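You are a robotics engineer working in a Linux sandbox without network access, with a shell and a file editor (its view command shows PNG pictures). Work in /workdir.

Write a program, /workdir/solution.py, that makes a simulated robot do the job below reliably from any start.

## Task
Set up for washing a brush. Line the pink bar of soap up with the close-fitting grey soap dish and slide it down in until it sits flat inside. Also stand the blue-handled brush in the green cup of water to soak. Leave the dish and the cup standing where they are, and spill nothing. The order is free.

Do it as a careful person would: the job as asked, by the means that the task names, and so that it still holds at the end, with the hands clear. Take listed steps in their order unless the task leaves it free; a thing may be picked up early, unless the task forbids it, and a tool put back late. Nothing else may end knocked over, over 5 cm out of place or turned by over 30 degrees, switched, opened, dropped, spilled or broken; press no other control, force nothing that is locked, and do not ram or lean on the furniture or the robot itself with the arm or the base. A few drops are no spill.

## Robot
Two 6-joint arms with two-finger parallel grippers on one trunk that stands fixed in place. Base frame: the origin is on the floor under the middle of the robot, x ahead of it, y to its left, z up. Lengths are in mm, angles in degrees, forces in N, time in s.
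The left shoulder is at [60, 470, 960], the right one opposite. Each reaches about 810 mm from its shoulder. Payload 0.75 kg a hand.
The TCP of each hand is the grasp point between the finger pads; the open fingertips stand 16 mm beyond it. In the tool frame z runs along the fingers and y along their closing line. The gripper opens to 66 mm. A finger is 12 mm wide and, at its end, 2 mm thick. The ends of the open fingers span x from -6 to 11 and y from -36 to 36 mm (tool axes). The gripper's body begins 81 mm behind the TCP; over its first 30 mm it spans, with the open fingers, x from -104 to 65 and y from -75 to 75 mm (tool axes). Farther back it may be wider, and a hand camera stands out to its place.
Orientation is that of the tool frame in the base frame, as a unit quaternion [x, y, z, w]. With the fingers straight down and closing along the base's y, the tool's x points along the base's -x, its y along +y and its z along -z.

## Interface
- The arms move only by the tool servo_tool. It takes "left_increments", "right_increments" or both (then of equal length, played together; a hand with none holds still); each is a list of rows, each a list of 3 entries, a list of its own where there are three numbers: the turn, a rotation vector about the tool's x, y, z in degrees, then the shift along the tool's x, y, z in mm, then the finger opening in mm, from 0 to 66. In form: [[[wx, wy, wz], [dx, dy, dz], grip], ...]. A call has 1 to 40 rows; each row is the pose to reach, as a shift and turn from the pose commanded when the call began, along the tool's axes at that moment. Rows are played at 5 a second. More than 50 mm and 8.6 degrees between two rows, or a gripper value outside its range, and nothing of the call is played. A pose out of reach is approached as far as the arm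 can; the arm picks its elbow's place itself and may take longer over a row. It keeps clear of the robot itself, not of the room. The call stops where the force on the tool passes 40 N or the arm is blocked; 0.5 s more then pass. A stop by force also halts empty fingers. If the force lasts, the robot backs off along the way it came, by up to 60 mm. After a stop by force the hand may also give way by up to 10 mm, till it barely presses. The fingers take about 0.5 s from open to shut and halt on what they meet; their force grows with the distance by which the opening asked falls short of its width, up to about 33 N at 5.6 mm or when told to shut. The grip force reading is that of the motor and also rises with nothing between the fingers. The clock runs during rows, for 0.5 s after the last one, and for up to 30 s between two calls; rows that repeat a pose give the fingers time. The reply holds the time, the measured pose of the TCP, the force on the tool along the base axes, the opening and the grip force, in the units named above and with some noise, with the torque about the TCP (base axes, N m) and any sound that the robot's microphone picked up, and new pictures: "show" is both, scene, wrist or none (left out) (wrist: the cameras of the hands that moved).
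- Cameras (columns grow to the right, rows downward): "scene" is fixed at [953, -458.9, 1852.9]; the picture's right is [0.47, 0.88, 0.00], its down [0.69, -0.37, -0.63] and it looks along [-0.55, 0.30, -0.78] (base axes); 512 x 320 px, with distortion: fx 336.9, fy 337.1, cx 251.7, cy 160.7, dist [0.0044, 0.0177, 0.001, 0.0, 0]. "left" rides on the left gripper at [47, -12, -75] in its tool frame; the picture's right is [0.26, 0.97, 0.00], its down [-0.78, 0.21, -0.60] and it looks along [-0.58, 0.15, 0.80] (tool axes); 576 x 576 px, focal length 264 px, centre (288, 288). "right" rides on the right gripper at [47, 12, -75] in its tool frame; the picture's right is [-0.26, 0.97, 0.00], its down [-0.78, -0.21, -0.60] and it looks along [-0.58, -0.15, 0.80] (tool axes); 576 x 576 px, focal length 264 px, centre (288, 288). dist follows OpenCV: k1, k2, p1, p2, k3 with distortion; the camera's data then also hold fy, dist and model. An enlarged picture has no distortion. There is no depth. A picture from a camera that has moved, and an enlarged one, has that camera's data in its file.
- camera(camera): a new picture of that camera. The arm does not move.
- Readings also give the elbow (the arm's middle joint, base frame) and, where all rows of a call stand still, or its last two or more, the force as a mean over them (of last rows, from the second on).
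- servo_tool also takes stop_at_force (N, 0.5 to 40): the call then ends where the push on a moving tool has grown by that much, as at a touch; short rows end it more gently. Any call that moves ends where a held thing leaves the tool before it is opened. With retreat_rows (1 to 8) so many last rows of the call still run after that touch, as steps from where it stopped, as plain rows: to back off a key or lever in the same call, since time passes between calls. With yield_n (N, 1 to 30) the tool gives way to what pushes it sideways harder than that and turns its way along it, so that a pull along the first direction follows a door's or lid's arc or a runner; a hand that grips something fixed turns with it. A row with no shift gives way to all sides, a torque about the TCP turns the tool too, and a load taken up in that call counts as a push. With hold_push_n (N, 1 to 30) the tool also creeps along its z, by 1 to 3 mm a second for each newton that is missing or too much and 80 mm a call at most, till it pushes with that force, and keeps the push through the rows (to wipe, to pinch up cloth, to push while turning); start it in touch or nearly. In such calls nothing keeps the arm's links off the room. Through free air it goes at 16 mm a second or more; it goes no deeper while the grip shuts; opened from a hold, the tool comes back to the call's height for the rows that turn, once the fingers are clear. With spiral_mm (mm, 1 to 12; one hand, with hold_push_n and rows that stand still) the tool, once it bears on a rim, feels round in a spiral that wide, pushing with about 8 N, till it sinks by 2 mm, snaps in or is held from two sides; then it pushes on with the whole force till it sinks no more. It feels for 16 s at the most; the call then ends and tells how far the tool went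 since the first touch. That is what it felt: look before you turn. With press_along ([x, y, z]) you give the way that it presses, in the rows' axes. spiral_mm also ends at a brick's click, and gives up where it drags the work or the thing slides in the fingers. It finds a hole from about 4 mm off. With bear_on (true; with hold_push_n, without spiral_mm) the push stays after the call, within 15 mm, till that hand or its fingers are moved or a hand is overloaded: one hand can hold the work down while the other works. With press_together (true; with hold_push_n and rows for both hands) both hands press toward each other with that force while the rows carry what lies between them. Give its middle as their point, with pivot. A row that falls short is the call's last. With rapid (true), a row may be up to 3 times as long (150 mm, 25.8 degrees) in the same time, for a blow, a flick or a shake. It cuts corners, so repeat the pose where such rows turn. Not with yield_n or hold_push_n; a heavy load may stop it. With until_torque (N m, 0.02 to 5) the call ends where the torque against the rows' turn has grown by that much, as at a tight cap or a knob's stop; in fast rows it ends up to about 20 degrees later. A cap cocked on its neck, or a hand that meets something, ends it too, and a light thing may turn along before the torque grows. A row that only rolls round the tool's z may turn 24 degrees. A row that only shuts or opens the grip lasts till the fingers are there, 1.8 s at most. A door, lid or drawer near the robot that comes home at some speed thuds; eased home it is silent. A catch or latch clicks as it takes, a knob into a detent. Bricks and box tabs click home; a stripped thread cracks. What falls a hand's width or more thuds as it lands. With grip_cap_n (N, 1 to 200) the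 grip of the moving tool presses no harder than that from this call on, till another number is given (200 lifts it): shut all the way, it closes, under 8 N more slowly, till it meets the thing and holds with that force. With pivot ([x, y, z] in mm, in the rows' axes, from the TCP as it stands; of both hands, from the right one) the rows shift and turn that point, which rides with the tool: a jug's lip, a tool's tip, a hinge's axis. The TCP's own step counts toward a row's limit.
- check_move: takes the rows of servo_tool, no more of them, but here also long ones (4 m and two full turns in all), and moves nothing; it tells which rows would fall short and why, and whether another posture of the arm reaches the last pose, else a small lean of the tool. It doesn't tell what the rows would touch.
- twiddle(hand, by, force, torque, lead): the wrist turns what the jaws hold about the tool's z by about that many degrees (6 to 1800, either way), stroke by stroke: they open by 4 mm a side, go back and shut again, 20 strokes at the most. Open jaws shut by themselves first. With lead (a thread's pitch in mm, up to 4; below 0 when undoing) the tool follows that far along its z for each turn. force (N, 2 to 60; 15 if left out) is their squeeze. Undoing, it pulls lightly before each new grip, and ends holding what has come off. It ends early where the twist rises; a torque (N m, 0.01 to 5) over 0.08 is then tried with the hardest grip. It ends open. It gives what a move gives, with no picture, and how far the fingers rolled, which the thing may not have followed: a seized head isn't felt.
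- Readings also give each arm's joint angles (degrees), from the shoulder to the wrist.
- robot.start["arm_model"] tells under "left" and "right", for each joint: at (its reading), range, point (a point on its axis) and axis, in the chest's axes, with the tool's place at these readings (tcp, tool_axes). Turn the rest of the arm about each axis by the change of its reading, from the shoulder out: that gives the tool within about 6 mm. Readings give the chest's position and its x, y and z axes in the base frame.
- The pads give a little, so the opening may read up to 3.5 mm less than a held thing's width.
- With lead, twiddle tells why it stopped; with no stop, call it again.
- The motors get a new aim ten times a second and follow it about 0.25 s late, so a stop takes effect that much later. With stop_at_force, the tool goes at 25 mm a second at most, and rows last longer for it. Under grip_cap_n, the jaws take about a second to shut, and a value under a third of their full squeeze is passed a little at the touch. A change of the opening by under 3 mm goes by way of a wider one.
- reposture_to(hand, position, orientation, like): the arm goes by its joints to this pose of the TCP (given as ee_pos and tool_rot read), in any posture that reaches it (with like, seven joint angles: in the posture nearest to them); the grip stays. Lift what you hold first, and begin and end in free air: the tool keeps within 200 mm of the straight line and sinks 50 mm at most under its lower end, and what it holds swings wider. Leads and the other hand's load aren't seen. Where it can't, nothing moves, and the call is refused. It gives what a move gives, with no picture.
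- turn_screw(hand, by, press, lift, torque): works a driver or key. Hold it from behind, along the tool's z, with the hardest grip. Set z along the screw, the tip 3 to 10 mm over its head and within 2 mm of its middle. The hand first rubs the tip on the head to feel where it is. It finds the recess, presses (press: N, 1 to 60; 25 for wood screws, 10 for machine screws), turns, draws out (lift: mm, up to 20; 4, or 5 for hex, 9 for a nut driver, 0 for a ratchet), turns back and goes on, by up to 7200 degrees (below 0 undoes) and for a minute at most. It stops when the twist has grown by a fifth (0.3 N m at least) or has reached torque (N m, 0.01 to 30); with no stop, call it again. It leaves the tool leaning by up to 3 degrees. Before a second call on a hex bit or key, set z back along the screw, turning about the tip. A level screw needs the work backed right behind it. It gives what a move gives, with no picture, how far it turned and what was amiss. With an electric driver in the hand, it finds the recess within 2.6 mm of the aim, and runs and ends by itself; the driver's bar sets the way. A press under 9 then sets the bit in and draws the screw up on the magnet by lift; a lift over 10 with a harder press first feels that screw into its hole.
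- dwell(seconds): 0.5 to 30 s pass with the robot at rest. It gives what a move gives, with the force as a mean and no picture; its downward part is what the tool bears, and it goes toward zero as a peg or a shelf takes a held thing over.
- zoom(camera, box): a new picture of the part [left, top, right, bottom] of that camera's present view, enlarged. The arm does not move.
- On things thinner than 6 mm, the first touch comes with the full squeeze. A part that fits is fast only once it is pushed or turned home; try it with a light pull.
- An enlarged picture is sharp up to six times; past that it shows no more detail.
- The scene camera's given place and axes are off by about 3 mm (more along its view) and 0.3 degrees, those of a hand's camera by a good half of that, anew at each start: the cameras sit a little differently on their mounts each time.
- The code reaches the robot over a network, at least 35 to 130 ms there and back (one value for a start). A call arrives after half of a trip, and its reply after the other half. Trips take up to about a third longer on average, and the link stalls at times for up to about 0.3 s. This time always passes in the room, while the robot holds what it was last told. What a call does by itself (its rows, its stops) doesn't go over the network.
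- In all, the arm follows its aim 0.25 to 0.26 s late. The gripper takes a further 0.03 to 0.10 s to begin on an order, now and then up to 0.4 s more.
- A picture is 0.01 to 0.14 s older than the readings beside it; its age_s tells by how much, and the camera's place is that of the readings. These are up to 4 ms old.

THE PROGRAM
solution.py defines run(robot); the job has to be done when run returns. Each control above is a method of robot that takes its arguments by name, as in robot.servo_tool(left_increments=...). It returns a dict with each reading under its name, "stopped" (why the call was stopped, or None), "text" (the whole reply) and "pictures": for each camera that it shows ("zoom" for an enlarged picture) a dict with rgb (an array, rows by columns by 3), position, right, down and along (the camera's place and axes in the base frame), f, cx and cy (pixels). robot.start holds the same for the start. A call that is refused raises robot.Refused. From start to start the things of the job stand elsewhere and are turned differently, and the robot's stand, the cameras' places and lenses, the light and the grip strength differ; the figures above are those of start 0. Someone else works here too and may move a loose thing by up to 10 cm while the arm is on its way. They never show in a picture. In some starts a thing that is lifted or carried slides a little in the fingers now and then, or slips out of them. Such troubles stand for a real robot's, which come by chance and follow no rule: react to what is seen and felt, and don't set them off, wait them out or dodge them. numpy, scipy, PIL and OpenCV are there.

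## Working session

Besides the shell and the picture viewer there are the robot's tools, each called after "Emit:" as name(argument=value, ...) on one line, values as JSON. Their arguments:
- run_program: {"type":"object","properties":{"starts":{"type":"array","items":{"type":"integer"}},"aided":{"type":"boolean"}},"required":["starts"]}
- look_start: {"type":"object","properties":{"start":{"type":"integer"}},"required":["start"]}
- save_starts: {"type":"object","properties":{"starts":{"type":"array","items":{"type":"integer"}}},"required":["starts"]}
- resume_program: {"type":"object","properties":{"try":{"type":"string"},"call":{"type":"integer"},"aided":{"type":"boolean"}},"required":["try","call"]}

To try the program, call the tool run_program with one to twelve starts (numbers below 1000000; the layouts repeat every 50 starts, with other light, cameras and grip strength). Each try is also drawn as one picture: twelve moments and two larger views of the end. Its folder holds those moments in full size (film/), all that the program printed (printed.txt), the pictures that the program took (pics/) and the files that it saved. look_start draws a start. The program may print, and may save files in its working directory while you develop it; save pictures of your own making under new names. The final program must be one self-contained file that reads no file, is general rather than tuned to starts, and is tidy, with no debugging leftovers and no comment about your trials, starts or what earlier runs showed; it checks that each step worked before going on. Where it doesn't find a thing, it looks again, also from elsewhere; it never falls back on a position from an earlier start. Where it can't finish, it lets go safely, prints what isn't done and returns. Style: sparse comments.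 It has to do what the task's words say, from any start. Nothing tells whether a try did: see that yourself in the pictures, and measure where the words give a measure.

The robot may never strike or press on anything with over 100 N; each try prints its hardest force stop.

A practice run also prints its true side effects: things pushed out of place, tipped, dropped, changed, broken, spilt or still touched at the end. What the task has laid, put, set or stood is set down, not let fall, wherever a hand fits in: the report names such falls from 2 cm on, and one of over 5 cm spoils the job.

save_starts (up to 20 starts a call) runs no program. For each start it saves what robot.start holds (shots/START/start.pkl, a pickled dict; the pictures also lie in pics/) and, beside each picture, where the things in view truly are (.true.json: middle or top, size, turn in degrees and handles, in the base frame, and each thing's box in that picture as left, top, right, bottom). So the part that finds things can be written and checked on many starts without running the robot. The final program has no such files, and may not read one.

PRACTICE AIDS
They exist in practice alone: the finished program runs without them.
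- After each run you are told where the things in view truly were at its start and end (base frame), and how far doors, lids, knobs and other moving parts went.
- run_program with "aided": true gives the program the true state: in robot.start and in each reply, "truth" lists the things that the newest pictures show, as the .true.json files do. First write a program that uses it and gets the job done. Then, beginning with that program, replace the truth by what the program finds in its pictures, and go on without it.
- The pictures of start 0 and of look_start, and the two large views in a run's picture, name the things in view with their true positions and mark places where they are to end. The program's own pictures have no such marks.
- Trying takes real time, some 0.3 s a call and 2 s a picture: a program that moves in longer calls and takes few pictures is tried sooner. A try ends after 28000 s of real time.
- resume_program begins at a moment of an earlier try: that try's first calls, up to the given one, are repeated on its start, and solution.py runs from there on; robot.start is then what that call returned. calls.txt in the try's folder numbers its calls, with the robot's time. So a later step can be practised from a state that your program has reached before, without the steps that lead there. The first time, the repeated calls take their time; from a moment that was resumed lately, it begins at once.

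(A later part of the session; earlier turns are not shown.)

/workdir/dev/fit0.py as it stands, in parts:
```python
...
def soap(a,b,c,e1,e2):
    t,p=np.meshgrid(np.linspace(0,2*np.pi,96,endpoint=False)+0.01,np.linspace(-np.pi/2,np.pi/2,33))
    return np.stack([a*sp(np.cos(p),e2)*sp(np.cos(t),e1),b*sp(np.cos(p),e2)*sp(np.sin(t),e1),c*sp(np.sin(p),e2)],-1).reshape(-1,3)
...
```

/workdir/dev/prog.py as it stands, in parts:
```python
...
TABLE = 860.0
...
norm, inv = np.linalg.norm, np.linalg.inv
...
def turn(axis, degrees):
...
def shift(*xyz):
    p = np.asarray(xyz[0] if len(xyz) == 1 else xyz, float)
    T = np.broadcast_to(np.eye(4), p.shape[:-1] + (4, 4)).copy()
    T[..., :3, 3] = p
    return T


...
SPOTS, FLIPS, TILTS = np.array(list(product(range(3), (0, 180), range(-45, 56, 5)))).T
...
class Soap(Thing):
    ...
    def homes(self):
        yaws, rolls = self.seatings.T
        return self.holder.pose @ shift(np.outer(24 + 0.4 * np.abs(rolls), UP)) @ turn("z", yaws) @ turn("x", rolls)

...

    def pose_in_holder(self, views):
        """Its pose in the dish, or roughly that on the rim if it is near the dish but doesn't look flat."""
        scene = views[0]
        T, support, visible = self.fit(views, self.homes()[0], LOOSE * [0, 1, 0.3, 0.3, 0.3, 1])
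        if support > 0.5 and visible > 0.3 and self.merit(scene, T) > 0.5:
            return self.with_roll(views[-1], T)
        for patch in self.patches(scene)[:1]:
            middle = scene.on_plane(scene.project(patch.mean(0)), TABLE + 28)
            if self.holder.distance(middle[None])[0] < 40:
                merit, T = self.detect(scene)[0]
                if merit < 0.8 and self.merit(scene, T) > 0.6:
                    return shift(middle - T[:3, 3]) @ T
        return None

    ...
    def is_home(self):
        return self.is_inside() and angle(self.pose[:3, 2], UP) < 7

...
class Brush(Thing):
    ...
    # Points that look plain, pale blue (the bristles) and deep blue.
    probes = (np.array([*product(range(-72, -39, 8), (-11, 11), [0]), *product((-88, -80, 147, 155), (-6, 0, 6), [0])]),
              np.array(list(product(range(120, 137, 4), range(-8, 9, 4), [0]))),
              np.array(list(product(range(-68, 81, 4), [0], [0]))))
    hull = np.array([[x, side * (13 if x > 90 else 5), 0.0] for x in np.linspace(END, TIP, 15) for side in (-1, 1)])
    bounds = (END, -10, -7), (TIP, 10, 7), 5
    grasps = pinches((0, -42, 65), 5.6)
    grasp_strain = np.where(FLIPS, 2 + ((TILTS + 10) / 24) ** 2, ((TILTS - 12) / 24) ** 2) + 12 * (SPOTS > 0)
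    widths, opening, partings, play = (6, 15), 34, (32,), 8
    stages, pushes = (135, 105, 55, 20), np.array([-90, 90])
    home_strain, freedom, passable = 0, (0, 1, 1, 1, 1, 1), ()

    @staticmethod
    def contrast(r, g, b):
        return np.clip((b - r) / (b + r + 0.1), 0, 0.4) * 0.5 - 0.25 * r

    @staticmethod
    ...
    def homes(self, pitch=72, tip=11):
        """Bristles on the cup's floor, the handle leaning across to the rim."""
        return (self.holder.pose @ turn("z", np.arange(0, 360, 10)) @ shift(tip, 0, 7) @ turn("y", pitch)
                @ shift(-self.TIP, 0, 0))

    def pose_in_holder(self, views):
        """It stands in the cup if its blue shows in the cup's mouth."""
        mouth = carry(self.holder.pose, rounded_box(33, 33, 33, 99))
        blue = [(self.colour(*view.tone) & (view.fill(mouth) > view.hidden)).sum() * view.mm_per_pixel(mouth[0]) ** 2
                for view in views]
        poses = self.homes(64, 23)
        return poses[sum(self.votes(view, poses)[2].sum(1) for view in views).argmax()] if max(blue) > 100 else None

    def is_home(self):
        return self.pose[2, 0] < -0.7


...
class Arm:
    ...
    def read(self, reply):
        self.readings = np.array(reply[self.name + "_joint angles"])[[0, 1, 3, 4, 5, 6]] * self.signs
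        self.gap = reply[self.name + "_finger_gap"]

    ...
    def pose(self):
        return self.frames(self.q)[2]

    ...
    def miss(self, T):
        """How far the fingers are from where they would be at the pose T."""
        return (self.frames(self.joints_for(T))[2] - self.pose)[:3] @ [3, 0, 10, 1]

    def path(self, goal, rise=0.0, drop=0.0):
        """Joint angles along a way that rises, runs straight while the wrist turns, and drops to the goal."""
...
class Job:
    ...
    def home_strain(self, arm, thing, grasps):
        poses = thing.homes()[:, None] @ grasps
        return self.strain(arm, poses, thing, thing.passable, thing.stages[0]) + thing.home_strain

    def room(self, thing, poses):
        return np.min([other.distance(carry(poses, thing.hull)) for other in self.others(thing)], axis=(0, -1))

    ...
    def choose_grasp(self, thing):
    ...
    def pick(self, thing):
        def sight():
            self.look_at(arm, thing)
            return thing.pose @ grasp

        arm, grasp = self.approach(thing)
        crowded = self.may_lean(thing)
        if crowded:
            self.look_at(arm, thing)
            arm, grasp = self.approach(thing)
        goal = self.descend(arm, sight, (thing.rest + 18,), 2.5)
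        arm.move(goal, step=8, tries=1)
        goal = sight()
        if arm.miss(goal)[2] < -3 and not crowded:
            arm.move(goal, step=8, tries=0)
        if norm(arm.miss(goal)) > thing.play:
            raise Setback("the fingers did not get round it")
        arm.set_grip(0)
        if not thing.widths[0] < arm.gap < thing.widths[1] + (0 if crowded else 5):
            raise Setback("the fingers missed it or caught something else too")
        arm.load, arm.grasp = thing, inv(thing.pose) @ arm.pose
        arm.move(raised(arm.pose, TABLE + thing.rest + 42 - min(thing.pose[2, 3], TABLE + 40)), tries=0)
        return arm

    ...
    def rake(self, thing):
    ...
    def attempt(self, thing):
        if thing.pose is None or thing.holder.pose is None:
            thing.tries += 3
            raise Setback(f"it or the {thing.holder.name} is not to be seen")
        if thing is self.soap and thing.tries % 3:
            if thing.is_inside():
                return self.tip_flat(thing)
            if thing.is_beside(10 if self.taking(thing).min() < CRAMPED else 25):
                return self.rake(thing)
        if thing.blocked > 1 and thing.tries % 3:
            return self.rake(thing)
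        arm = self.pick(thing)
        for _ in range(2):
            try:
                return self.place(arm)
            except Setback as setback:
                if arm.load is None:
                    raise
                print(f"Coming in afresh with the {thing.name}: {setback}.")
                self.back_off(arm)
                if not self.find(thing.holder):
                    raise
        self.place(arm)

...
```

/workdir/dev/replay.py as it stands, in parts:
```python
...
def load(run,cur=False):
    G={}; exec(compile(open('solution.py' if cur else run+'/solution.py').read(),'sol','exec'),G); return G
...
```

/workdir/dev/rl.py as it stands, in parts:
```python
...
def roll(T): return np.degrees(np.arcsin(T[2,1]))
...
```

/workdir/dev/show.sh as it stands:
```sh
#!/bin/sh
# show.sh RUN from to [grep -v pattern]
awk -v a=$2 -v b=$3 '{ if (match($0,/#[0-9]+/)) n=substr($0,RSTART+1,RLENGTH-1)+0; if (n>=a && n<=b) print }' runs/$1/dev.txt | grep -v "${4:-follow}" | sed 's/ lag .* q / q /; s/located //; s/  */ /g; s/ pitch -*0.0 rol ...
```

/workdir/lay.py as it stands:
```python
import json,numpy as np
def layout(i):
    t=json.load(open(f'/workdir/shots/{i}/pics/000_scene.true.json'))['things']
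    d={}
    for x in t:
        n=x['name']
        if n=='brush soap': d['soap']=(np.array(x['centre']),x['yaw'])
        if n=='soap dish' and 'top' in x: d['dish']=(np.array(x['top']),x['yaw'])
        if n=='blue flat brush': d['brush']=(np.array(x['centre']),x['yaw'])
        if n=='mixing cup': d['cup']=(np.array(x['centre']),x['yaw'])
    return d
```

View /workdir/runs/040_start548/film.png

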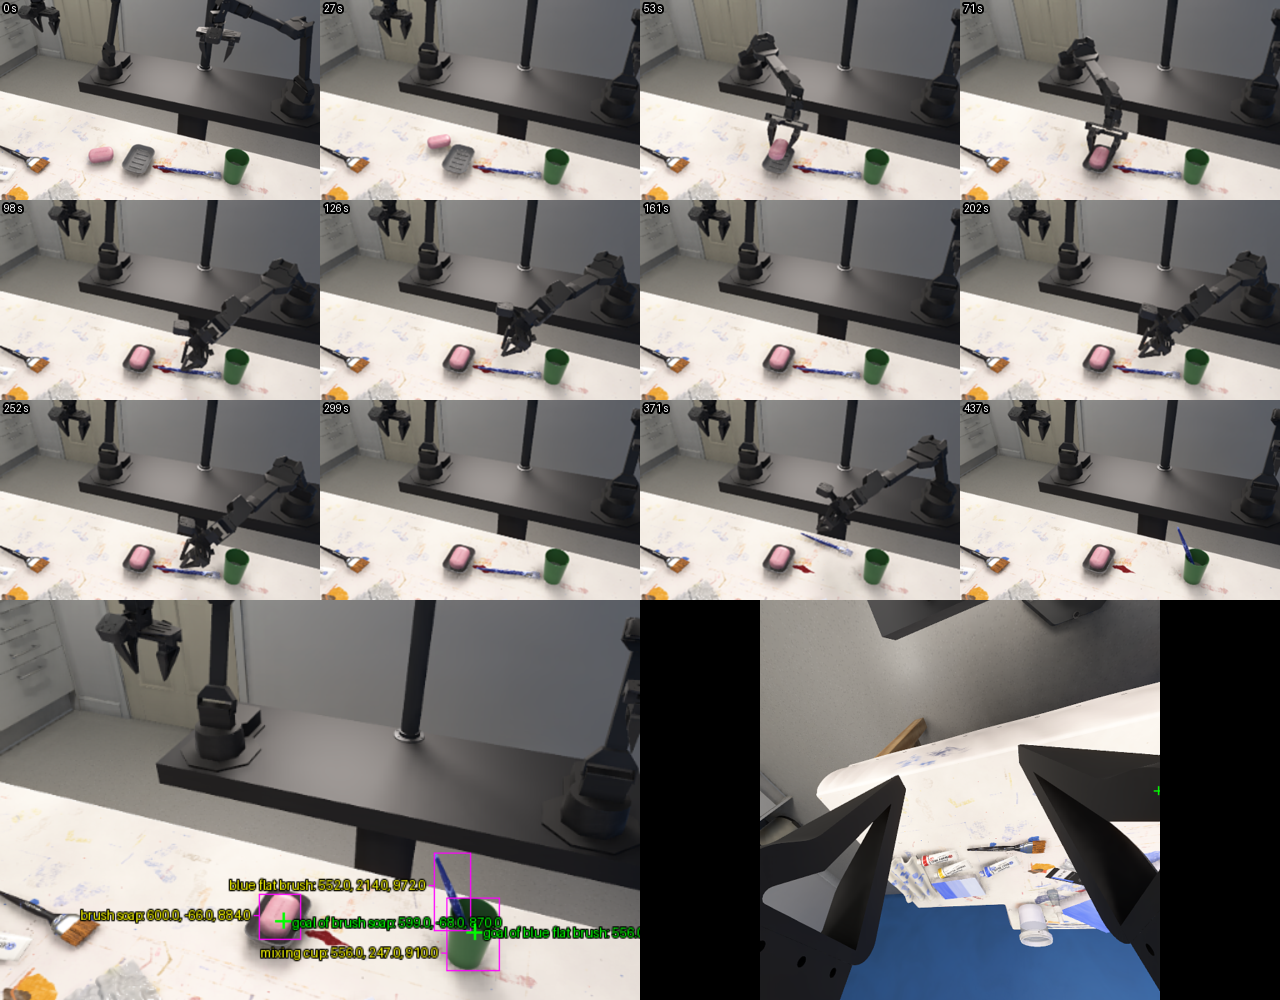

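```bash
cd /workdir && cat > dev/v3.py <<'E'
import sys,pickle,time; sys.path.insert(0,'dev'); sys.path.insert(0,'.')
from prog import *
from lay import layout
np.set_printoptions(precision=0,suppress=True,linewidth=220,floatmode='fixed')
class R: pass
r=R(); r.start=pickle.load(open(f'shots/0/start.pkl','rb')); J=Job(r)
for i in range(50):
    L=layout(i)
    for th in J.things:
        p,y=L[th.name]; th.pose=shift(p[0],p[1],TABLE+th.rest)@turn('z',y)@shift(-20*(th.name=='brush'),0,0)
    def best(): return min((J.home_strain(a,J.soap,J.soap.grasps).min(0)+J.soap.grasp_strain).min() for a in J.arms)
    J.brush.pose=None; base=best(); cs=[]
    for P in J.brush.homes(64,23)[::2]:
        J.brush.pose=P; cs.append(best()-base)
    cs=np.array(cs)
    if cs.max()>0.5: print(i,f'base {base:.1f} cup-dish',J.cup.pose[:2,3]-J.dish.pose[:2,3],cs)
E
python dev/v3.py; cat runs/0{2[5-9],3,4}*/printed.txt | grep -E "Setback|afresh|not clear" | sed 's/(.*//' | sort | uniq -c | sort -rn; grep -c "did not get round" runs/0{2[5-9],3,4}*/printed.txt | grep -v ":0"
```

```text
11 base 15.1 cup-dish [ -7. 162.] [ 0.  0.  0.  0.  1. 13. 15. 16. inf 11.  0.  0.  0.  0.  0.  0.  0.  0.]
21 base 3.2 cup-dish [ 39. 155.] [1. 1. 0. 0. 0. 0. 0. 0. 0. 0. 0. 0. 0. 0. 0. 0. 0. 1.]
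     44 Setback with the soap: dropped on purpose.
     23 Setback with the soap: it slipped out.
     21 Setback with the soap: it cannot be reached.
     20 Setback: it slipped out.
     17 Setback with the soap: the soap is not where it was.
     14 Setback: the soap is not where it was.
     10 Setback: it cannot be reached.
      6 Setback: the fingers did not get round it.
      6 Setback with the brush: pretend unreachable at 610.
      4 Setback: the brush is not where it was.
      3 Setback with the soap: pretend unreachable at 624.
      3 Setback with the soap: pretend unreachable at 593.
      3 Setback with the soap: pretend unreachable at 584.
      3 Setback with the soap: pretend unreachable at 559.
      3 Setback with the soap: pretend unreachable at 555.
      3 Setback with the soap: it or the dish is not to be seen.
      3 Setback with the brush: pretend unreachable at 677.
      3 Setback with the brush: pretend unreachable at 627.
      3 Setback with the brush: pretend unreachable at 623.
      3 Setback with the brush: pretend unreachable at 574.
      3 Setback with the brush: pretend unreachable at 565.
      2 Setback with the soap: pretend unreachable at 678.
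      2 Setback with the soap: pretend unreachable at 619.
      2 Setback with the soap: pretend unreachable at 606.
      2 Setback with the soap: pretend unreachable at 597.
      2 Setback with the soap: pretend unreachable at 575.
      2 Setback with the brush: pretend unreachable at 738.
      2 Setback with the brush: pretend unreachable at 666.
      2 Setback with the brush: pretend unreachable at 649.
      2 Setback with the brush: pretend unreachable at 625.
      2 Setback with the brush: pretend unreachable at 609.
      2 Setback with the brush: pretend unreachable at 607.
      2 Setback with the brush: pretend unreachable at 587.
      2 Setback with the brush: pretend unreachable at 577.
      2 Setback with the brush: pretend unreachable at 575.
      2 Coming in afresh with the soap: the dish is not where it was.
      1 The right hand is not clear yet: it slipped out.
      1 Setback with the soap: the fingers missed it.
      1 Setback with the soap: the fingers missed it or caught something else too.
      1 Setback with the soap: the fingers did not get round it.
      1 Setback with the soap: the dish is not where it was.
      1 Setback with the brush: the fingers missed it or caught something else too.
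      1 Setback with the brush: pretend unreachable at 573.
      1 Setback with the brush: it slipped out.
      1 Setback with the brush: it looks different from close by.
runs/025_start7/printed.txt:1
runs/040_start548/printed.txt:6
```

```bash
cd /workdir && sh dev/show.sh 040_start548 100 120 NOTHING; echo; sh dev/show.sh 040_start511 64 80 NOTHING; echo; sh dev/show.sh 040_start511 163 177 NOTHING
```

```text
 #100 detect brush [(0.8, [592.0, 75.0], 101)]
Working on the brush.
#100 GRASP brush left tilt 25 x 0 at [591.6 75.0 866.5] yaw 101.1 0.3s
 #101 grip left 34 gap 34.0 force 0.0
 #102 t126.3 follow left miss [ 0.2 0.1 -0.2 -0.4 -0.6 -0.1] q [-31.1 45.7 43.4 -20.2 61.8 50.8] F 30 gap 34.0
 #103 hand left True off [-0.2 0.1 -0.1 -0.2 -0.7 1.3] [ 1.6 -2.1 -0.2] at [588.6 78.4 968.3] 2.1s
 #104 fit brush v2 sup 0.81 vis 1.27 [591.6 74.6 866.5] yaw 101.3 d [ 0.0 0.0 0.2 -0.4 0.0 0.0]
 #105 t129.6 follow left miss [-0.1 0.0 -0.1 -0.8 -0.2 -2.8] q [-31.0 50.6 45.1 -20.8 59.7 53.1] F 17 gap 34.0
 #106 t131.0 follow left miss [ 0.3 0.4 -0.4 -1.3 1.3 -2.7] q [-30.9 50.8 44.5 -20.6 60.7 53.1] F 32 gap 34.0
 #107 t132.6 follow left miss [-0.1 -0.7 0.5 3.1 1.0 4.8] q [-30.9 50.5 43.9 -20.0 60.2 52.2] F 7 gap 34.0
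 #108 hand left True off [-0.3 0.1 -0.1 0.4 -0.5 0.9] [ 1.5 -3.1 0.0] at [592.4 80.1 911.6] 2.2s
 #109 fit brush v2 sup 0.80 vis 1.26 [591.5 74.7 866.5] yaw 101.6 d [0.0 0.0 0.3 0.2 0.1 0.0]
 #110 t135.4 follow left miss [-0.2 -0.2 -0.1 -1.0 -1.8 2.1] q [-31.1 50.5 44.6 -20.5 60.3 52.4] F 9 gap 34.0
 #111 t136.8 follow left miss [ 0.5 0.3 -0.2 -0.4 2.6 -4.5] q [-30.8 50.9 44.8 -20.2 60.6 52.7] F 28 gap 34.0
 #112 t138.4 follow left miss [0.4 0.1 0.2 0.2 0.5 0.1] q [-31.0 50.9 44.0 -19.9 60.9 51.9] F 8 gap 34.0
 #113 hand left True off [-0.3 0.1 -0.1 0.3 -0.7 0.8] [ 0.9 -2.5 -0.1] at [590.0 80.5 906.0] 2.4s
 #114 fit brush v2 sup 0.79 vis 1.26 [591.5 74.8 866.5] yaw 101.7 d [ 0.0 0.0 0.1 0.1 -0.1 0.0]
 #115 t142.1 follow left miss [-0.5 -0.1 0.1 1.0 -1.3 1.4] q [-31.0 53.1 44.2 -21.0 59.1 53.2] F 12 gap 34.0
 #116 t143.7 follow left miss [ 0.1 -0.1 -0.1 0.8 -0.0 2.1] q [-31.0 53.1 43.9 -20.5 59.7 53.1] F 7 gap 34.0
 #117 hand left False off [-0.3 0.1 -0.1 0.3 -0.7 0.8] [ 0.9 -2.5 -0.1] at [590.5 79.3 883.4] 1.5s
 #117 fit brush v1 sup 1.00 vis 0.56 [593.1 68.0 866.5] yaw 102.6 d [-0.0 0.0 1.0 -7.0 -0.2 0.0]
 #118 grip left 0 gap 13.2 force 33.1
 STOPPED 119 stopped in row 8 (left hand): the held thing left the tool; the commanded pose is now the measured one
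Setback: it slipped out.
 #120 grip left 14.0 gap 14.0 force 0.1

 #64 fit brush v2 sup 0.77 vis 2.00 [546.0 50.5 867.5] yaw 104.3 pitch 1.0 roll -0.0 d [-0.0 1.0 -1.2 2.1 0.7 1.0]
#64 GRASP brush left tilt -10 x 0 at [546.0 50.5 867.5] yaw 104.3 pitch 1.0 roll -0.0 0.2s
 #65 t64.5 follow left miss [ 0.2 0.2 0.3 1.9 -1.4 -3.0] q [ -39.0 44.8 42.1 -6.9 70.9 -143.3] F 8 gap 33.8
 #66 hand left True off [ 0.7 0.3 0.1 -1.1 2.6 0.1] [ 9.8 -0.2 0.3] at [545.1 56.9 962.1] 2.3s
 #67 fit brush v2 sup 0.77 vis 2.00 [546.0 50.5 867.5] yaw 104.3 pitch 1.0 roll -0.0 d [ 0.0 -0.1 -0.0 0.0 -0.1 -0.0]
 #68 t67.8 follow left miss [ 0.6 0.5 0.0 -1.2 2.0 -7.6] q [ -39.0 49.3 45.1 -6.8 68.1 -142.3] F 5 gap 33.8
 #69 t69.5 follow left miss [-0.3 -0.5 -0.3 0.8 -0.4 2.4] q [ -39.0 48.7 44.6 -7.0 67.9 -141.9] F 8 gap 33.8
 #70 t71.1 follow left miss [-0.6 -0.4 -0.2 0.9 -1.6 1.2] q [ -39.0 48.9 44.5 -7.3 67.7 -141.9] F 5 gap 33.8
 #71 hand left True off [ 0.7 0.2 0.0 -1.2 2.8 0.0] [ 9.9 -0.1 0.5] at [544.0 55.6 909.2] 2.2s
 #72 fit brush v2 sup 0.74 vis 1.80 [546.1 51.0 868.1] yaw 104.4 pitch 0.6 roll -0.0 d [ 0.0 -0.4 0.1 0.4 -0.2 0.6]
 #73 t74.1 follow left miss [-0.0 0.0 0.1 0.7 0.4 -0.1] q [ -39.0 51.4 44.3 -6.8 67.5 -142.3] F 26 gap 33.8
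 #74 hand left False off [ 0.7 0.2 0.0 -1.2 2.8 0.0] [ 9.9 -0.1 0.5] at [544.3 57.9 881.5] 1.4s
 #74 fit brush v1 sup 0.82 vis 1.00 [546.4 50.9 867.8] yaw 104.4 d [-0.0 -0.6 -0.0 -0.2 -0.2 -0.3]
 #75 grip left 0 gap 12.2 force 32.9
 STOPPED 76 stopped in row 10 (left hand): the held thing left the tool; the commanded pose is now the measured one
Setback: it slipped out.
 #77 grip left 14.0 gap 14.1 force 0.1
 #79 t87.6 follow left miss [ 0.6 0.2 0.4 -0.0 -1.3 1.2] q [ -0.8 -19.6 90.3 0.6 109.5 -1.0] F 9 gap 14.1

#163 HOME? brush True [ 37.4 6.6 131.9] yaw -170.0 pitch 64.0 roll 0.0
Working on the soap.
#163 GRASP soap right tilt -25 x 0 at [ 573.9 -296.9 875.0] yaw 81.9 4.2s
 #164 t213.1 follow right miss [-0.1 -0.1 0.2 0.7 -0.0 -0.4] q [ 9.2 30.6 67.3 24.6 75.5 102.3] F 20 gap 66.1
 #165 hand right True off [-0.1 0.2 -0.1 0.2 0.6 -1.0] [5.4 1.1 0.4] at [ 572.6 -305.4 966.0] 2.4s
 #166 fit soap v2 sup 0.97 vis 1.78 [ 573.8 -296.9 875.0] yaw 81.6 d [ 0.0 0.0 -0.2 -0.0 0.1 0.0]
 #167 t216.6 follow right miss [ 0.1 -0.2 0.4 -1.0 0.7 0.8] q [ 9.1 32.7 73.7 26.0 67.7 98.3] F 8 gap 66.1
 #168 hand right True off [-0.0 0.2 -0.1 0.1 0.5 -0.9] [5.3 1.5 0.4] at [ 571.7 -305.2 915.1] 2.0s
 #169 fit soap v2 sup 0.98 vis 1.72 [ 573.8 -296.9 875.0] yaw 81.7 d [0.0 0.0 0.1 0.0 0.0 0.0]
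 #170 t220.2 follow right miss [-0.2 0.1 -0.1 1.0 0.7 0.7] q [ 9.2 35.4 75.5 26.5 63.8 96.8] F 8 gap 66.1
 #171 hand right True off [-0.0 0.2 -0.0 0.1 0.6 -1.1] [4.9 1.3 0.4] at [ 572.8 -305.8 882.2] 2.5s
 #172 fit soap v2 sup 0.98 vis 1.42 [ 573.5 -296.7 875.0] yaw 81.5 d [ 0.0 0.0 -0.2 0.1 0.3 0.0]
 #173 grip right 0 gap 53.2 force 31.5
 STOPPED 174 stopped in row 10 (right hand): the held thing left the tool; the commanded pose is now the measured one
Setback: it slipped out.
 #175 grip right 14.0 gap 14.1 force 0.1
 #176 t233.1 follow right miss [-0.2 0.1 -0.3 1.0 1.3 0.6] q [ 0.5 -19.5 90.4 -0.2 109.3 0.7] F 8 gap 14.1
```

```bash
cd /workdir && grep -v "^   " runs/040_start529/dev.txt | cut -c1-110; sh dev/show.sh 040_start548 77 92 NOTHING;  sh dev/show.sh 040_start511 23 58 follow | grep -v detect
```

```text
Working on the soap.
#18 GRASP soap right tilt -20 x 0 at [ 407.3 -272.7  875.0] yaw 72.3 pitch -0.0 roll 0.0 8.9s
Setback: the soap is not where it was.
Working on the soap.
#35 GRASP soap right tilt -20 x 0 at [ 398.2 -329.5  875.0] yaw 68.4 pitch -0.0 roll 0.0 6.8s
#45 PICKED soap gap 53.0
#48 REST [490.0 -60.0 875.0] yaw -20.0 pitch -0.0 roll 0.0 cost 5.1 4.5s
#62 RELEASED
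Working on the soap.
#72 GRASP soap left tilt -35 x 0 at [488.8 -61.3 875.0] yaw 157.8 pitch -0.0 roll 0.0 0.1s
#87 PICKED soap gap 53.4
Setback: it slipped out.
Working on the soap.
#103 GRASP soap right tilt 20 x 0 at [484.2 -57.5 875.0] yaw 39.0 pitch -0.0 roll 0.0 5.2s
Setback: it slipped out.
Working on the soap.
#128 GRASP soap right tilt 20 x 0 at [481.6 -54.4 875.0] yaw 38.1 pitch -0.0 roll 0.0 4.7s
#142 PICKED soap gap 53.4
#145 REST [490.0 -60.0 875.0] yaw 120.0 pitch -0.0 roll 0.0 cost 3.6 4.0s
#155 RELEASED
Working on the soap.
#164 GRASP soap left tilt 35 x 0 at [491.3 -60.2 875.0] yaw 121.2 pitch -0.0 roll 0.0 0.1s
#177 PICKED soap gap 53.4
#207 RELEASED
#208 HOME? soap True [ 3.9  2.2 25.4] yaw -2.7 pitch -0.4 roll 1.9
#214 HOME? soap True [ 1.8  2.4 26.1] yaw -1.1 pitch -0.4 roll 1.9
Working on the brush.
#216 GRASP brush left tilt -10 x 0 at [395.8 -21.0 866.5] yaw 69.4 pitch -0.0 roll 0.0 0.3s
#230 PICKED brush gap 12.5
Setback: it slipped out.
#241 HOME? soap True [ 1.8  2.2 26.1] yaw -1.7 pitch -0.5 roll 1.9
Working on the brush.
#244 GRASP brush left tilt 0 x 0 at [401.5  20.6 866.5] yaw 71.9 pitch -0.0 roll 0.0 0.3s
#259 PICKED brush gap 12.5
#280 RELEASED
#281 HOME? brush True [ -6.6 -37.4 131.9] yaw 80.0 pitch 64.0 roll 0.0
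#288 HOME? soap True [ 1.8  2.2 26.1] yaw -1.7 pitch -0.4 roll 1.9
#289 HOME? brush True [ -6.6 -37.4 131.9] yaw 80.0 pitch 64.0 roll 0.0
Done: the soap lies in the dish and the brush stands in the cup.
 #77 detect brush [(0.8, [592.0, 75.0], 101)]
Working on the brush.
#77 GRASP brush left tilt 25 x 0 at [591.7 74.9 866.5] yaw 101.1 0.3s
 #78 grip left 34 gap 34.0 force 0.1
 #80 t94.4 follow left miss [ 0.0 0.1 -0.3 -0.0 -0.4 -1.9] q [-31.1 45.8 43.7 -20.5 61.0 51.2] F 26 gap 34.0
 #81 hand left True off [-0.3 0.1 -0.1 -0.1 -0.7 1.3] [ 1.5 -2.2 -0.1] at [590.9 73.6 967.0] 1.9s
 #82 fit brush v2 sup 0.79 vis 1.21 [591.6 74.5 866.5] yaw 101.1 d [ 0.0 0.0 0.0 -0.3 0.2 0.0]
 #83 t98.0 follow left miss [ 0.4 0.4 0.0 -0.6 1.6 -4.1] q [-31.0 50.9 44.7 -20.4 60.3 52.9] F 4 gap 34.0
 #84 t99.5 follow left miss [-0.3 -0.5 -0.1 0.9 -1.1 4.3] q [-31.1 50.5 44.2 -20.6 60.1 53.0] F 25 gap 34.0
 #85 t101.1 follow left miss [ 0.0 -0.1 -0.1 -0.5 -0.0 1.4] q [-31.1 50.5 44.6 -20.5 60.2 53.0] F 6 gap 34.0
 #86 hand left True off [-0.2 0.2 -0.0 -0.3 -1.0 1.4] [ 0.5 -1.1 -0.3] at [589.0 80.1 906.6] 1.6s
 #87 fit brush v2 sup 0.77 vis 1.26 [591.4 74.7 866.5] yaw 101.6 d [0.0 0.0 0.5 0.2 0.1 0.0]
 #88 t103.9 follow left miss [ 0.0 -0.4 0.4 1.5 0.3 1.2] q [-31.1 52.9 44.6 -20.4 58.5 52.8] F 8 gap 34.0
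 #89 t105.3 follow left miss [ 0.3 0.3 0.1 -0.5 0.7 -2.3] q [-31.1 53.2 44.5 -20.5 59.1 52.9] F 26 gap 34.0
 #90 hand left False off [-0.2 0.2 -0.0 -0.3 -1.0 1.4] [ 0.5 -1.1 -0.3] at [589.1 79.9 879.1] 1.4s
 #90 fit brush v1 sup 1.00 vis 0.63 [592.7 67.3 865.7] yaw 102.5 pitch 0.1 roll 0.0 d [-0.0 0.1 0.9 -7.5 0.2 -0.8]
Setback: the fingers did not get round it.
 #91 t108.4 follow left miss [ 0.4 0.3 -0.1 -0.5 0.2 -2.9] q [-31.2 49.8 44.4 -19.8 60.6 51.5] F 22 gap 34.0
Working on the brush.
#23 GRASP brush left tilt -15 x 0 at [470.8 -1.1 866.5] yaw 76.6 0.2s
 #24 grip left 34 gap 33.8 force 0.0
 #27 hand left True off [ 0.6 0.1 0.0 -0.9 2.6 0.0] [ 8.2 -0.5 0.5] at [476.9 16.4 961.5] 1.8s
 #28 fit brush v2 sup 0.95 vis 2.00 [470.6 -1.9 866.5] yaw 77.5 d [ 0.0 0.0 0.9 -0.9 -0.0 0.0]
 #30 hand left True off [ 0.7 0.1 0.0 -1.0 2.8 0.0] [ 8.8 -0.7 0.5] at [472.1 6.0 903.5] 2.0s
 #31 fit brush v2 sup 0.00 vis 1.90 [470.6 -1.9 866.5] yaw 77.5 d [ 0.0 0.0 0.0 -0.0 0.0 0.0]
 #31 fit brush v2 sup 0.00 vis 1.90 [470.6 -1.9 866.5] yaw 77.5 d [ 0.0 0.0 0.0 -0.0 0.0 0.0]
Setback: the brush is not where it was.
 #37 grip left 66 gap 66.1 force 0.1
 #38 fit cup v1 sup 1.00 vis 1.00 [606.7 166.1 860.0] yaw 0.0 d [ 0.0 0.0 0.0 -0.0 -0.0 0.0]
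 #39 fit dish v1 sup 0.82 vis 0.73 [615.3 3.8 860.0] yaw 128.0 d [ 0.0 0.0 -0.1 -0.2 -0.2 0.0]
 #56 hand left True off [ 0.7 0.1 -0.1 -0.8 2.9 -0.1] [10.2 -1.0 0.7] at [ 390.7 331.2 1112.9] 1.8s
 #58 hand left True off [ 0.7 0.1 -0.0 -1.1 2.9 -0.1] [ 9.8 -0.1 0.6] at [ 388.1 80.5 1113.6] 2.5s
Working on the brush.
```

```bash
cd /workdir && python - <<'E'
import re
def sub(f,a,b):
    s=open(f).read(); assert s.count(a)==1,(f,a,s.count(a)); open(f,'w').write(s.replace(a,b))
sub('src/c_things.py','widths, opening, partings, play = (6, 15), 34, (32,), 8','widths, opening, partings, play = (6, 15), 34, (32,), (20, 8, 8)')
sub('src/f_job.py','if norm(arm.miss(goal)) > thing.play:','if norm(arm.miss(goal) @ thing.pose[:3, :3] / thing.play) > 1:')
sub('src/c_things.py','''    def pose_in_holder(self, views):
        """It stands in the cup''','''    def standing(self):
        """The poses in which it comes to rest from its homes."""
        return self.homes(64, 23)

    def pose_in_holder(self, views):
        """It stands in the cup''')
sub('src/c_things.py','poses = self.homes(64, 23)\n        return poses[','poses = self.standing()\n        return poses[')
sub('src/f_job.py','''    def room(self, thing, poses):''','''    def hindrance(self):
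        """For each home of the brush, how much its handle there would hinder setting the soap in."""
        soap, lying, costs = self.soap, self.brush.pose, []
        if self.dish.pose is None or soap.pose is not None and soap.is_home():
            return 0
        for pose in self.brush.standing():
            self.brush.pose = pose
            costs.append(min(self.home_strain(arm, soap, soap.grasps[SPOTS == 0]).min() for arm in self.arms))
        self.brush.pose = lying
        costs = np.minimum(costs, 100)
        return np.max([np.roll(costs, swing) for swing in range(-2, 3)], 0)[:, None] - costs.min()

    def room(self, thing, poses):''')
sub('src/f_job.py','''            return self.rake(thing)
        arm = self.pick(thing)
''','''            return self.rake(thing)
        if thing is self.brush:
            thing.home_strain = self.hindrance()
        arm = self.pick(thing)
''')
E
./build.sh && cat > dev/v4.py <<'E'
import sys,pickle,time; sys.path.insert(0,'dev'); sys.path.insert(0,'.')
from prog import *
from lay import layout
np.set_printoptions(precision=0,suppress=True,linewidth=220,floatmode='fixed')
class R: pass
r=R(); r.start=pickle.load(open(f'shots/0/start.pkl','rb')); J=Job(r)
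for i in (11,21,48,3):
    L=layout(i)
    for th in J.things:
        p,y=L[th.name]; th.pose=shift(p[0],p[1],TABLE+th.rest)@turn('z',y)@shift(-20*(th.name=='brush'),0,0)
    t=time.time(); h=J.hindrance(); print(i,round(time.time()-t,1),h.ravel())
    J.brush.home_strain=h; arm,g=J.choose_grasp(J.brush); c=J.home_strain(arm,J.brush,g[None])[:,0]; print(arm.name,c.argmin()*10,c.min())
E
python dev/v4.py
```

```text
11 0.3 [ 0.  0.  0.  0.  0.  0.  1.  7. 14. 17. 17. 25. 88. 88. 88. 88. 88. 88. 88. 88. 11.  1.  0.  0.  0.  0.  0.  0.  0.  0.  0.  0.  0.  0.  0.  0.]
left 240 0.6297948757787929
21 0.8 [0. 0. 0. 0. 0. 0. 0. 0. 0. 0. 0. 0. 0. 0. 0. 0. 0. 0. 0. 0. 0. 0. 0. 0. 0. 0. 0. 0. 0. 0. 0. 0. 0. 0. 0. 0.]
left 130 0.0031944455923017187
48 0.6 [0. 0. 0. 0. 0. 0. 0. 0. 0. 0. 0. 0. 0. 0. 0. 0. 0. 0. 0. 0. 0. 0. 0. 0. 0. 0. 0. 0. 0. 0. 0. 0. 0. 0. 0. 0.]
left 340 3.0683084557467217
3 0.8 [0. 0. 0. 0. 0. 0. 0. 0. 0. 0. 0. 0. 0. 0. 0. 0. 0. 0. 0. 0. 0. 0. 0. 0. 0. 0. 0. 0. 0. 0. 0. 0. 0. 0. 0. 0.]
left 80 0.0
```

Emit:
run_program(starts=[511,561,611,661,711,761,811,548,598,648,533,542], aided=true)

```text
start 511: the program ran to its end; ended at 315 s after 225 calls; force stops 0; side effects: none; picture: runs/041_start511/film.png
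truly, at the start (base frame, mm): brush soap middle [590.0, -365.0, 875.0], turned -58.0 degrees; soap dish top [612.0, 2.0, 870.0], turned -53.0 degrees; blue flat brush middle [473.0, 17.0, 866.0], turned 78.0 degrees; mixing cup middle [605.0, 164.0, 910.0], turned -74.0 degrees; blue flat brush bristles middle [495.0, 120.0, 864.0], turned to 0.4 degrees (shut 0.0, open 55.0)
truly, at the end (base frame, mm): brush soap middle [613.0, 6.0, 884.0], turned -52.0 degrees; soap dish top [612.0, 2.0, 870.0], turned -53.0 degrees; blue flat brush middle [638.0, 161.0, 973.0], turned 175.0 degrees; mixing cup middle [605.0, 164.0, 910.0], turned -74.0 degrees
truly, parts that move: blue flat brush bristles turns from 0 (shut) to 55 (open) degrees: 0.4 at the start, -1.4 to 0.4 on the way, 0.4 at the end; wide flat brush bristles turns from 0 (shut) to 55 (open) degrees: 0.6 at the start, 0.6 to 0.6 on the way, 0.6 at the end; mist bottle button slides from 0 (shut) to 6 (open) mm: -0 at the start, -0 to -0 on the way, -0 at the end
Setback: it cannot be reached.
Setback: the brush is not where it was.
Setback: it slipped out.
Setback: it slipped out.
Done: the soap lies in the dish and the brush stands in the cup.
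cpu 54 calls 225

start 561: the program ran to its end; ended at 271 s after 195 calls; force stops 0; side effects: none; picture: runs/041_start561/film.png
truly, at the start (base frame, mm): brush soap middle [590.0, -365.0, 875.0], turned -58.0 degrees; soap dish top [612.0, 2.0, 870.0], turned -53.0 degrees; blue flat brush middle [473.0, 17.0, 866.0], turned 78.0 degrees; mixing cup middle [605.0, 164.0, 910.0], turned -74.0 degrees; blue flat brush bristles middle [495.0, 120.0, 864.0], turned to 0.4 degrees (shut 0.0, open 55.0); soap dish middle [612.0, 2.0, 872.0], turned -53.0 degrees
truly, at the end (base frame, mm): brush soap middle [613.0, 5.0, 884.0], turned -51.0 degrees; soap dish top [612.0, 2.0, 870.0], turned -53.0 degrees; blue flat brush middle [638.0, 160.0, 972.0], turned 175.0 degrees; mixing cup middle [605.0, 164.0, 910.0], turned -74.0 degrees
truly, parts that move: blue flat brush bristles turns from 0 (shut) to 55 (open) degrees: 0.4 at the start, 0 to 0.4 on the way, 0.4 at the end; wide flat brush bristles turns from 0 (shut) to 55 (open) degrees: 0.6 at the start, 0.6 to 0.6 on the way, 0.6 at the end; mist bottle button slides from 0 (shut) to 6 (open) mm: -0 at the start, -0 to -0 on the way, -0 at the end
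Setback: it cannot be reached.
Setback: the brush is not where it was.
Done: the soap lies in the dish and the brush stands in the cup.
cpu 46 calls 195

start 611: the program ran to its end; ended at 207 s after 152 calls; force stops 0; side effects: none; picture: runs/041_start611/film.png
truly, at the start (base frame, mm): brush soap middle [590.0, -365.0, 875.0], turned -58.0 degrees; soap dish top [612.0, 2.0, 870.0], turned -53.0 degrees; blue flat brush middle [473.0, 17.0, 866.0], turned 78.0 degrees; mixing cup middle [605.0, 164.0, 910.0], turned -74.0 degrees; blue flat brush bristles middle [495.0, 120.0, 864.0], turned to 0.4 degrees (shut 0.0, open 55.0); soap dish middle [612.0, 2.0, 872.0], turned -53.0 degrees
truly, at the end (base frame, mm): brush soap middle [615.0, 4.0, 884.0], turned -52.0 degrees; soap dish top [612.0, 2.0, 870.0], turned -53.0 degrees; blue flat brush middle [638.0, 164.0, 972.0], turned 180.0 degrees; mixing cup middle [605.0, 164.0, 910.0], turned -74.0 degrees
truly, parts that move: blue flat brush bristles turns from 0 (shut) to 55 (open) degrees: 0.4 at the start, 0 to 0.4 on the way, 0.4 at the end; wide flat brush bristles turns from 0 (shut) to 55 (open) degrees: 0.6 at the start, 0.6 to 0.6 on the way, 0.6 at the end; mist bottle button slides from 0 (shut) to 6 (open) mm: -0 at the start, -0 to -0 on the way, -0 at the end
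Setback: it cannot be reached.
Done: the soap lies in the dish and the brush stands in the cup.
cpu 39 calls 152

start 661: the program ran to its end; ended at 243 s after 179 calls; force stops 0; side effects: none; picture: runs/041_start661/film.png
truly, at the start (base frame, mm): brush soap middle [590.0, -365.0, 875.0], turned -58.0 degrees; soap dish top [612.0, 2.0, 870.0], turned -53.0 degrees; blue flat brush middle [473.0, 17.0, 866.0], turned 78.0 degrees; mixing cup middle [605.0, 164.0, 910.0], turned -74.0 degrees; blue flat brush bristles middle [495.0, 120.0, 864.0], turned to 0.4 degrees (shut 0.0, open 55.0); soap dish middle [612.0, 2.0, 872.0], turned -53.0 degrees
truly, at the end (base frame, mm): brush soap middle [612.0, 5.0, 884.0], turned -53.0 degrees; soap dish top [611.0, 2.0, 870.0], turned -52.0 degrees; blue flat brush middle [610.0, 132.0, 972.0], turned 100.0 degrees; mixing cup middle [605.0, 164.0, 910.0], turned -74.0 degrees
truly, parts that move: blue flat brush bristles turns from 0 (shut) to 55 (open) degrees: 0.4 at the start, -19.7 to 0.5 on the way, 0.5 at the end; wide flat brush bristles turns from 0 (shut) to 55 (open) degrees: 0.6 at the start, 0.6 to 0.6 on the way, 0.6 at the end; mist bottle button slides from 0 (shut) to 6 (open) mm: -0 at the start, -0 to -0 on the way, -0 at the end
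Done: the soap lies in the dish and the brush stands in the cup.
cpu 46 calls 179

start 711: the program ran to its end; ended at 245 s after 182 calls; force stops 0; side effects: none; picture: runs/041_start711/film.png
truly, at the start (base frame, mm): brush soap middle [590.0, -365.0, 875.0], turned -58.0 degrees; soap dish top [612.0, 2.0, 870.0], turned -53.0 degrees; blue flat brush middle [473.0, 17.0, 866.0], turned 78.0 degrees; mixing cup middle [605.0, 164.0, 910.0], turned -74.0 degrees; blue flat brush bristles middle [495.0, 120.0, 864.0], turned to 0.4 degrees (shut 0.0, open 55.0)
truly, at the end (base frame, mm): brush soap middle [613.0, 6.0, 884.0], turned -51.0 degrees; soap dish top [612.0, 2.0, 870.0], turned -53.0 degrees; blue flat brush middle [637.0, 158.0, 973.0], turned 169.0 degrees; mixing cup middle [605.0, 164.0, 910.0], turned -74.0 degrees
truly, parts that move: blue flat brush bristles turns from 0 (shut) to 55 (open) degrees: 0.4 at the start, -15.2 to 0.4 on the way, 0.4 at the end; wide flat brush bristles turns from 0 (shut) to 55 (open) degrees: 0.6 at the start, 0.6 to 0.6 on the way, 0.6 at the end; mist bottle button slides from 0 (shut) to 6 (open) mm: -0 at the start, -0 to -0 on the way, -0 at the end
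Setback: it cannot be reached.
Done: the soap lies in the dish and the brush stands in the cup.
cpu 52 calls 182

start 761: the program ran to its end; ended at 189 s after 148 calls; force stops 0; side effects: none; picture: runs/041_start761/film.png
truly, at the start (base frame, mm): brush soap middle [590.0, -365.0, 875.0], turned -58.0 degrees; soap dish top [612.0, 2.0, 870.0], turned -53.0 degrees; blue flat brush middle [473.0, 17.0, 866.0], turned 78.0 degrees; mixing cup middle [605.0, 164.0, 910.0], turned -74.0 degrees; blue flat brush bristles middle [495.0, 120.0, 864.0], turned to 0.4 degrees (shut 0.0, open 55.0); soap dish middle [612.0, 2.0, 872.0], turned -53.0 degrees
truly, at the end (base frame, mm): brush soap middle [613.0, 7.0, 884.0], turned -53.0 degrees; soap dish top [612.0, 2.0, 870.0], turned -53.0 degrees; blue flat brush middle [638.0, 164.0, 972.0], turned -179.0 degrees; mixing cup middle [605.0, 164.0, 910.0], turned -74.0 degrees
truly, parts that move: blue flat brush bristles turns from 0 (shut) to 55 (open) degrees: 0.4 at the start, 0 to 0.4 on the way, 0.4 at the end; wide flat brush bristles turns from 0 (shut) to 55 (open) degrees: 0.6 at the start, 0.6 to 0.6 on the way, 0.6 at the end; mist bottle button slides from 0 (shut) to 6 (open) mm: -0 at the start, -0 to -0 on the way, -0 at the end
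Setback: it cannot be reached.
Done: the soap lies in the dish and the brush stands in the cup.
cpu 46 calls 148

start 811: the program ran to its end; ended at 188 s after 144 calls; force stops 0; side effects: none; picture: runs/041_start811/film.png
truly, at the start (base frame, mm): brush soap middle [590.0, -365.0, 875.0], turned -58.0 degrees; soap dish top [612.0, 2.0, 870.0], turned -53.0 degrees; blue flat brush middle [473.0, 17.0, 866.0], turned 78.0 degrees; mixing cup middle [605.0, 164.0, 910.0], turned -74.0 degrees; blue flat brush bristles middle [495.0, 120.0, 864.0], turned to 0.4 degrees (shut 0.0, open 55.0); soap dish middle [612.0, 2.0, 872.0], turned -53.0 degrees
truly, at the end (base frame, mm): brush soap middle [614.0, 6.0, 884.0], turned -52.0 degrees; soap dish top [611.0, 2.0, 870.0], turned -52.0 degrees; blue flat brush middle [637.0, 157.0, 972.0], turned 169.0 degrees; mixing cup middle [605.0, 164.0, 910.0], turned -74.0 degrees
truly, parts that move: blue flat brush bristles turns from 0 (shut) to 55 (open) degrees: 0.4 at the start, 0 to 0.5 on the way, 0.5 at the end; wide flat brush bristles turns from 0 (shut) to 55 (open) degrees: 0.6 at the start, 0.6 to 0.6 on the way, 0.6 at the end; mist bottle button slides from 0 (shut) to 6 (open) mm: -0 at the start, -0 to -0 on the way, -0 at the end
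Setback: it cannot be reached.
Done: the soap lies in the dish and the brush stands in the cup.
cpu 32 calls 144

start 548: the program ran to its end; ended at 198 s after 159 calls; force stops 0; side effects: none; picture: runs/041_start548/film.png
truly, at the start (base frame, mm): brush soap middle [626.0, -204.0, 875.0], turned -59.0 degrees; soap dish top [600.0, -70.0, 870.0], turned 0.0 degrees; blue flat brush middle [586.0, 94.0, 866.0], turned 102.0 degrees; mixing cup middle [556.0, 247.0, 910.0], turned 107.0 degrees; blue flat brush bristles middle [564.0, 197.0, 864.0], turned to 0.4 degrees (shut 0.0, open 55.0)
truly, at the end (base frame, mm): brush soap middle [601.0, -68.0, 884.0], turned -2.0 degrees; soap dish top [600.0, -70.0, 870.0], turned 0.0 degrees; blue flat brush middle [553.0, 214.0, 972.0], turned 87.0 degrees; mixing cup middle [556.0, 247.0, 910.0], turned 107.0 degrees
truly, parts that move: blue flat brush bristles turns from 0 (shut) to 55 (open) degrees: 0.4 at the start, 0 to 0.4 on the way, 0.4 at the end; wide flat brush bristles turns from 0 (shut) to 55 (open) degrees: 0.6 at the start, 0.6 to 0.6 on the way, 0.6 at the end; mist bottle button slides from 0 (shut) to 6 (open) mm: -0 at the start, -0 to -0 on the way, -0 at the end
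Setback: the soap is not where it was.
Done: the soap lies in the dish and the brush stands in the cup.
cpu 27 calls 159

start 598: the program ran to its end; ended at 235 s after 174 calls; force stops 0; side effects: none; picture: runs/041_start598/film.png
truly, at the start (base frame, mm): brush soap middle [626.0, -204.0, 875.0], turned -59.0 degrees; soap dish top [600.0, -70.0, 870.0], turned 0.0 degrees; blue flat brush middle [586.0, 94.0, 866.0], turned 102.0 degrees; mixing cup middle [556.0, 247.0, 910.0], turned 107.0 degrees; blue flat brush bristles middle [564.0, 197.0, 864.0], turned to 0.4 degrees (shut 0.0, open 55.0)
truly, at the end (base frame, mm): brush soap middle [596.0, -66.0, 884.0], turned 9.0 degrees; soap dish top [596.0, -68.0, 870.0], turned 8.0 degrees; blue flat brush middle [563.0, 214.0, 973.0], turned 99.0 degrees; mixing cup middle [556.0, 247.0, 910.0], turned 107.0 degrees
truly, parts that move: blue flat brush bristles turns from 0 (shut) to 55 (open) degrees: 0.4 at the start, -5.3 to 3.4 on the way, 0.4 at the end; wide flat brush bristles turns from 0 (shut) to 55 (open) degrees: 0.6 at the start, 0.6 to 0.6 on the way, 0.6 at the end; mist bottle button slides from 0 (shut) to 6 (open) mm: -0 at the start, -0 to -0 on the way, -0 at the end
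Setback: it slipped out.
Done: the soap lies in the dish and the brush stands in the cup.
cpu 35 calls 174

start 648: the program ran to its end; ended at 188 s after 152 calls; force stops 0; side effects: none; picture: runs/041_start648/film.png
truly, at the start (base frame, mm): brush soap middle [626.0, -204.0, 875.0], turned -59.0 degrees; soap dish top [600.0, -70.0, 870.0], turned 0.0 degrees; blue flat brush middle [586.0, 94.0, 866.0], turned 102.0 degrees; mixing cup middle [556.0, 247.0, 910.0], turned 107.0 degrees; blue flat brush bristles middle [564.0, 197.0, 864.0], turned to 0.4 degrees (shut 0.0, open 55.0)
truly, at the end (base frame, mm): brush soap middle [601.0, -67.0, 884.0], turned -2.0 degrees; soap dish top [600.0, -69.0, 870.0], turned 0.0 degrees; blue flat brush middle [555.0, 214.0, 972.0], turned 90.0 degrees; mixing cup middle [556.0, 247.0, 910.0], turned 107.0 degrees
truly, parts that move: blue flat brush bristles turns from 0 (shut) to 55 (open) degrees: 0.4 at the start, -23.2 to 0.4 on the way, 0.4 at the end; wide flat brush bristles turns from 0 (shut) to 55 (open) degrees: 0.6 at the start, 0.6 to 0.6 on the way, 0.6 at the end; mist bottle button slides from 0 (shut) to 6 (open) mm: -0 at the start, -0 to -0 on the way, -0 at the end
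Setback: the soap is not where it was.
Done: the soap lies in the dish and the brush stands in the cup.
cpu 28 calls 152

start 533: the program ran to its end; ended at 136 s after 114 calls; force stops 0; side effects: none; picture: runs/041_start533/film.png
truly, at the start (base frame, mm): brush soap middle [586.0, -222.0, 875.0], turned 72.0 degrees; soap dish top [556.0, -34.0, 870.0], turned 97.0 degrees; blue flat brush middle [438.0, 176.0, 866.0], turned -90.0 degrees; mixing cup middle [615.0, 182.0, 910.0], turned -112.0 degrees; blue flat brush bristles middle [438.0, 71.0, 864.0], turned to 0.4 degrees (shut 0.0, open 55.0); soap dish middle [556.0, -34.0, 872.0], turned 97.0 degrees
truly, at the end (base frame, mm): brush soap middle [553.0, -35.0, 884.0], turned 100.0 degrees; soap dish top [556.0, -34.0, 870.0], turned 97.0 degrees; blue flat brush middle [631.0, 153.0, 972.0], turned 119.0 degrees; mixing cup middle [615.0, 182.0, 910.0], turned -112.0 degrees
truly, parts that move: blue flat brush bristles turns from 0 (shut) to 55 (open) degrees: 0.4 at the start, 0 to 0.5 on the way, 0.5 at the end; wide flat brush bristles turns from 0 (shut) to 55 (open) degrees: 0.6 at the start, 0.6 to 0.6 on the way, 0.6 at the end; mist bottle button slides from 0 (shut) to 6 (open) mm: -0 at the start, -0 to -0 on the way, -0 at the end
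Setback: the soap is not where it was.
Done: the soap lies in the dish and the brush stands in the cup.
cpu 24 calls 114

start 542: the program ran to its end; ended at 176 s after 134 calls; force stops 0; side effects: none; picture: runs/041_start542/film.png
truly, at the start (base frame, mm): brush soap middle [499.0, -255.0, 875.0], turned 122.0 degrees; soap dish top [568.0, -65.0, 870.0], turned -56.0 degrees; blue flat brush middle [392.0, 109.0, 866.0], turned -100.0 degrees; mixing cup middle [581.0, 229.0, 910.0], turned -153.0 degrees; blue flat brush bristles middle [373.0, 6.0, 864.0], turned to 0.4 degrees (shut 0.0, open 55.0); soap dish middle [568.0, -65.0, 872.0], turned -56.0 degrees
truly, at the end (base frame, mm): brush soap middle [568.0, -62.0, 884.0], turned -55.0 degrees; soap dish top [568.0, -65.0, 870.0], turned -55.0 degrees; blue flat brush middle [592.0, 198.0, 972.0], turned 111.0 degrees; mixing cup middle [581.0, 229.0, 910.0], turned -153.0 degrees
truly, parts that move: blue flat brush bristles turns from 0 (shut) to 55 (open) degrees: 0.4 at the start, 0 to 0.5 on the way, 0.5 at the end; wide flat brush bristles turns from 0 (shut) to 55 (open) degrees: 0.6 at the start, 0.6 to 0.6 on the way, 0.6 at the end
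Done: the soap lies in the dish and the brush stands in the cup.
cpu 32 calls 134
```

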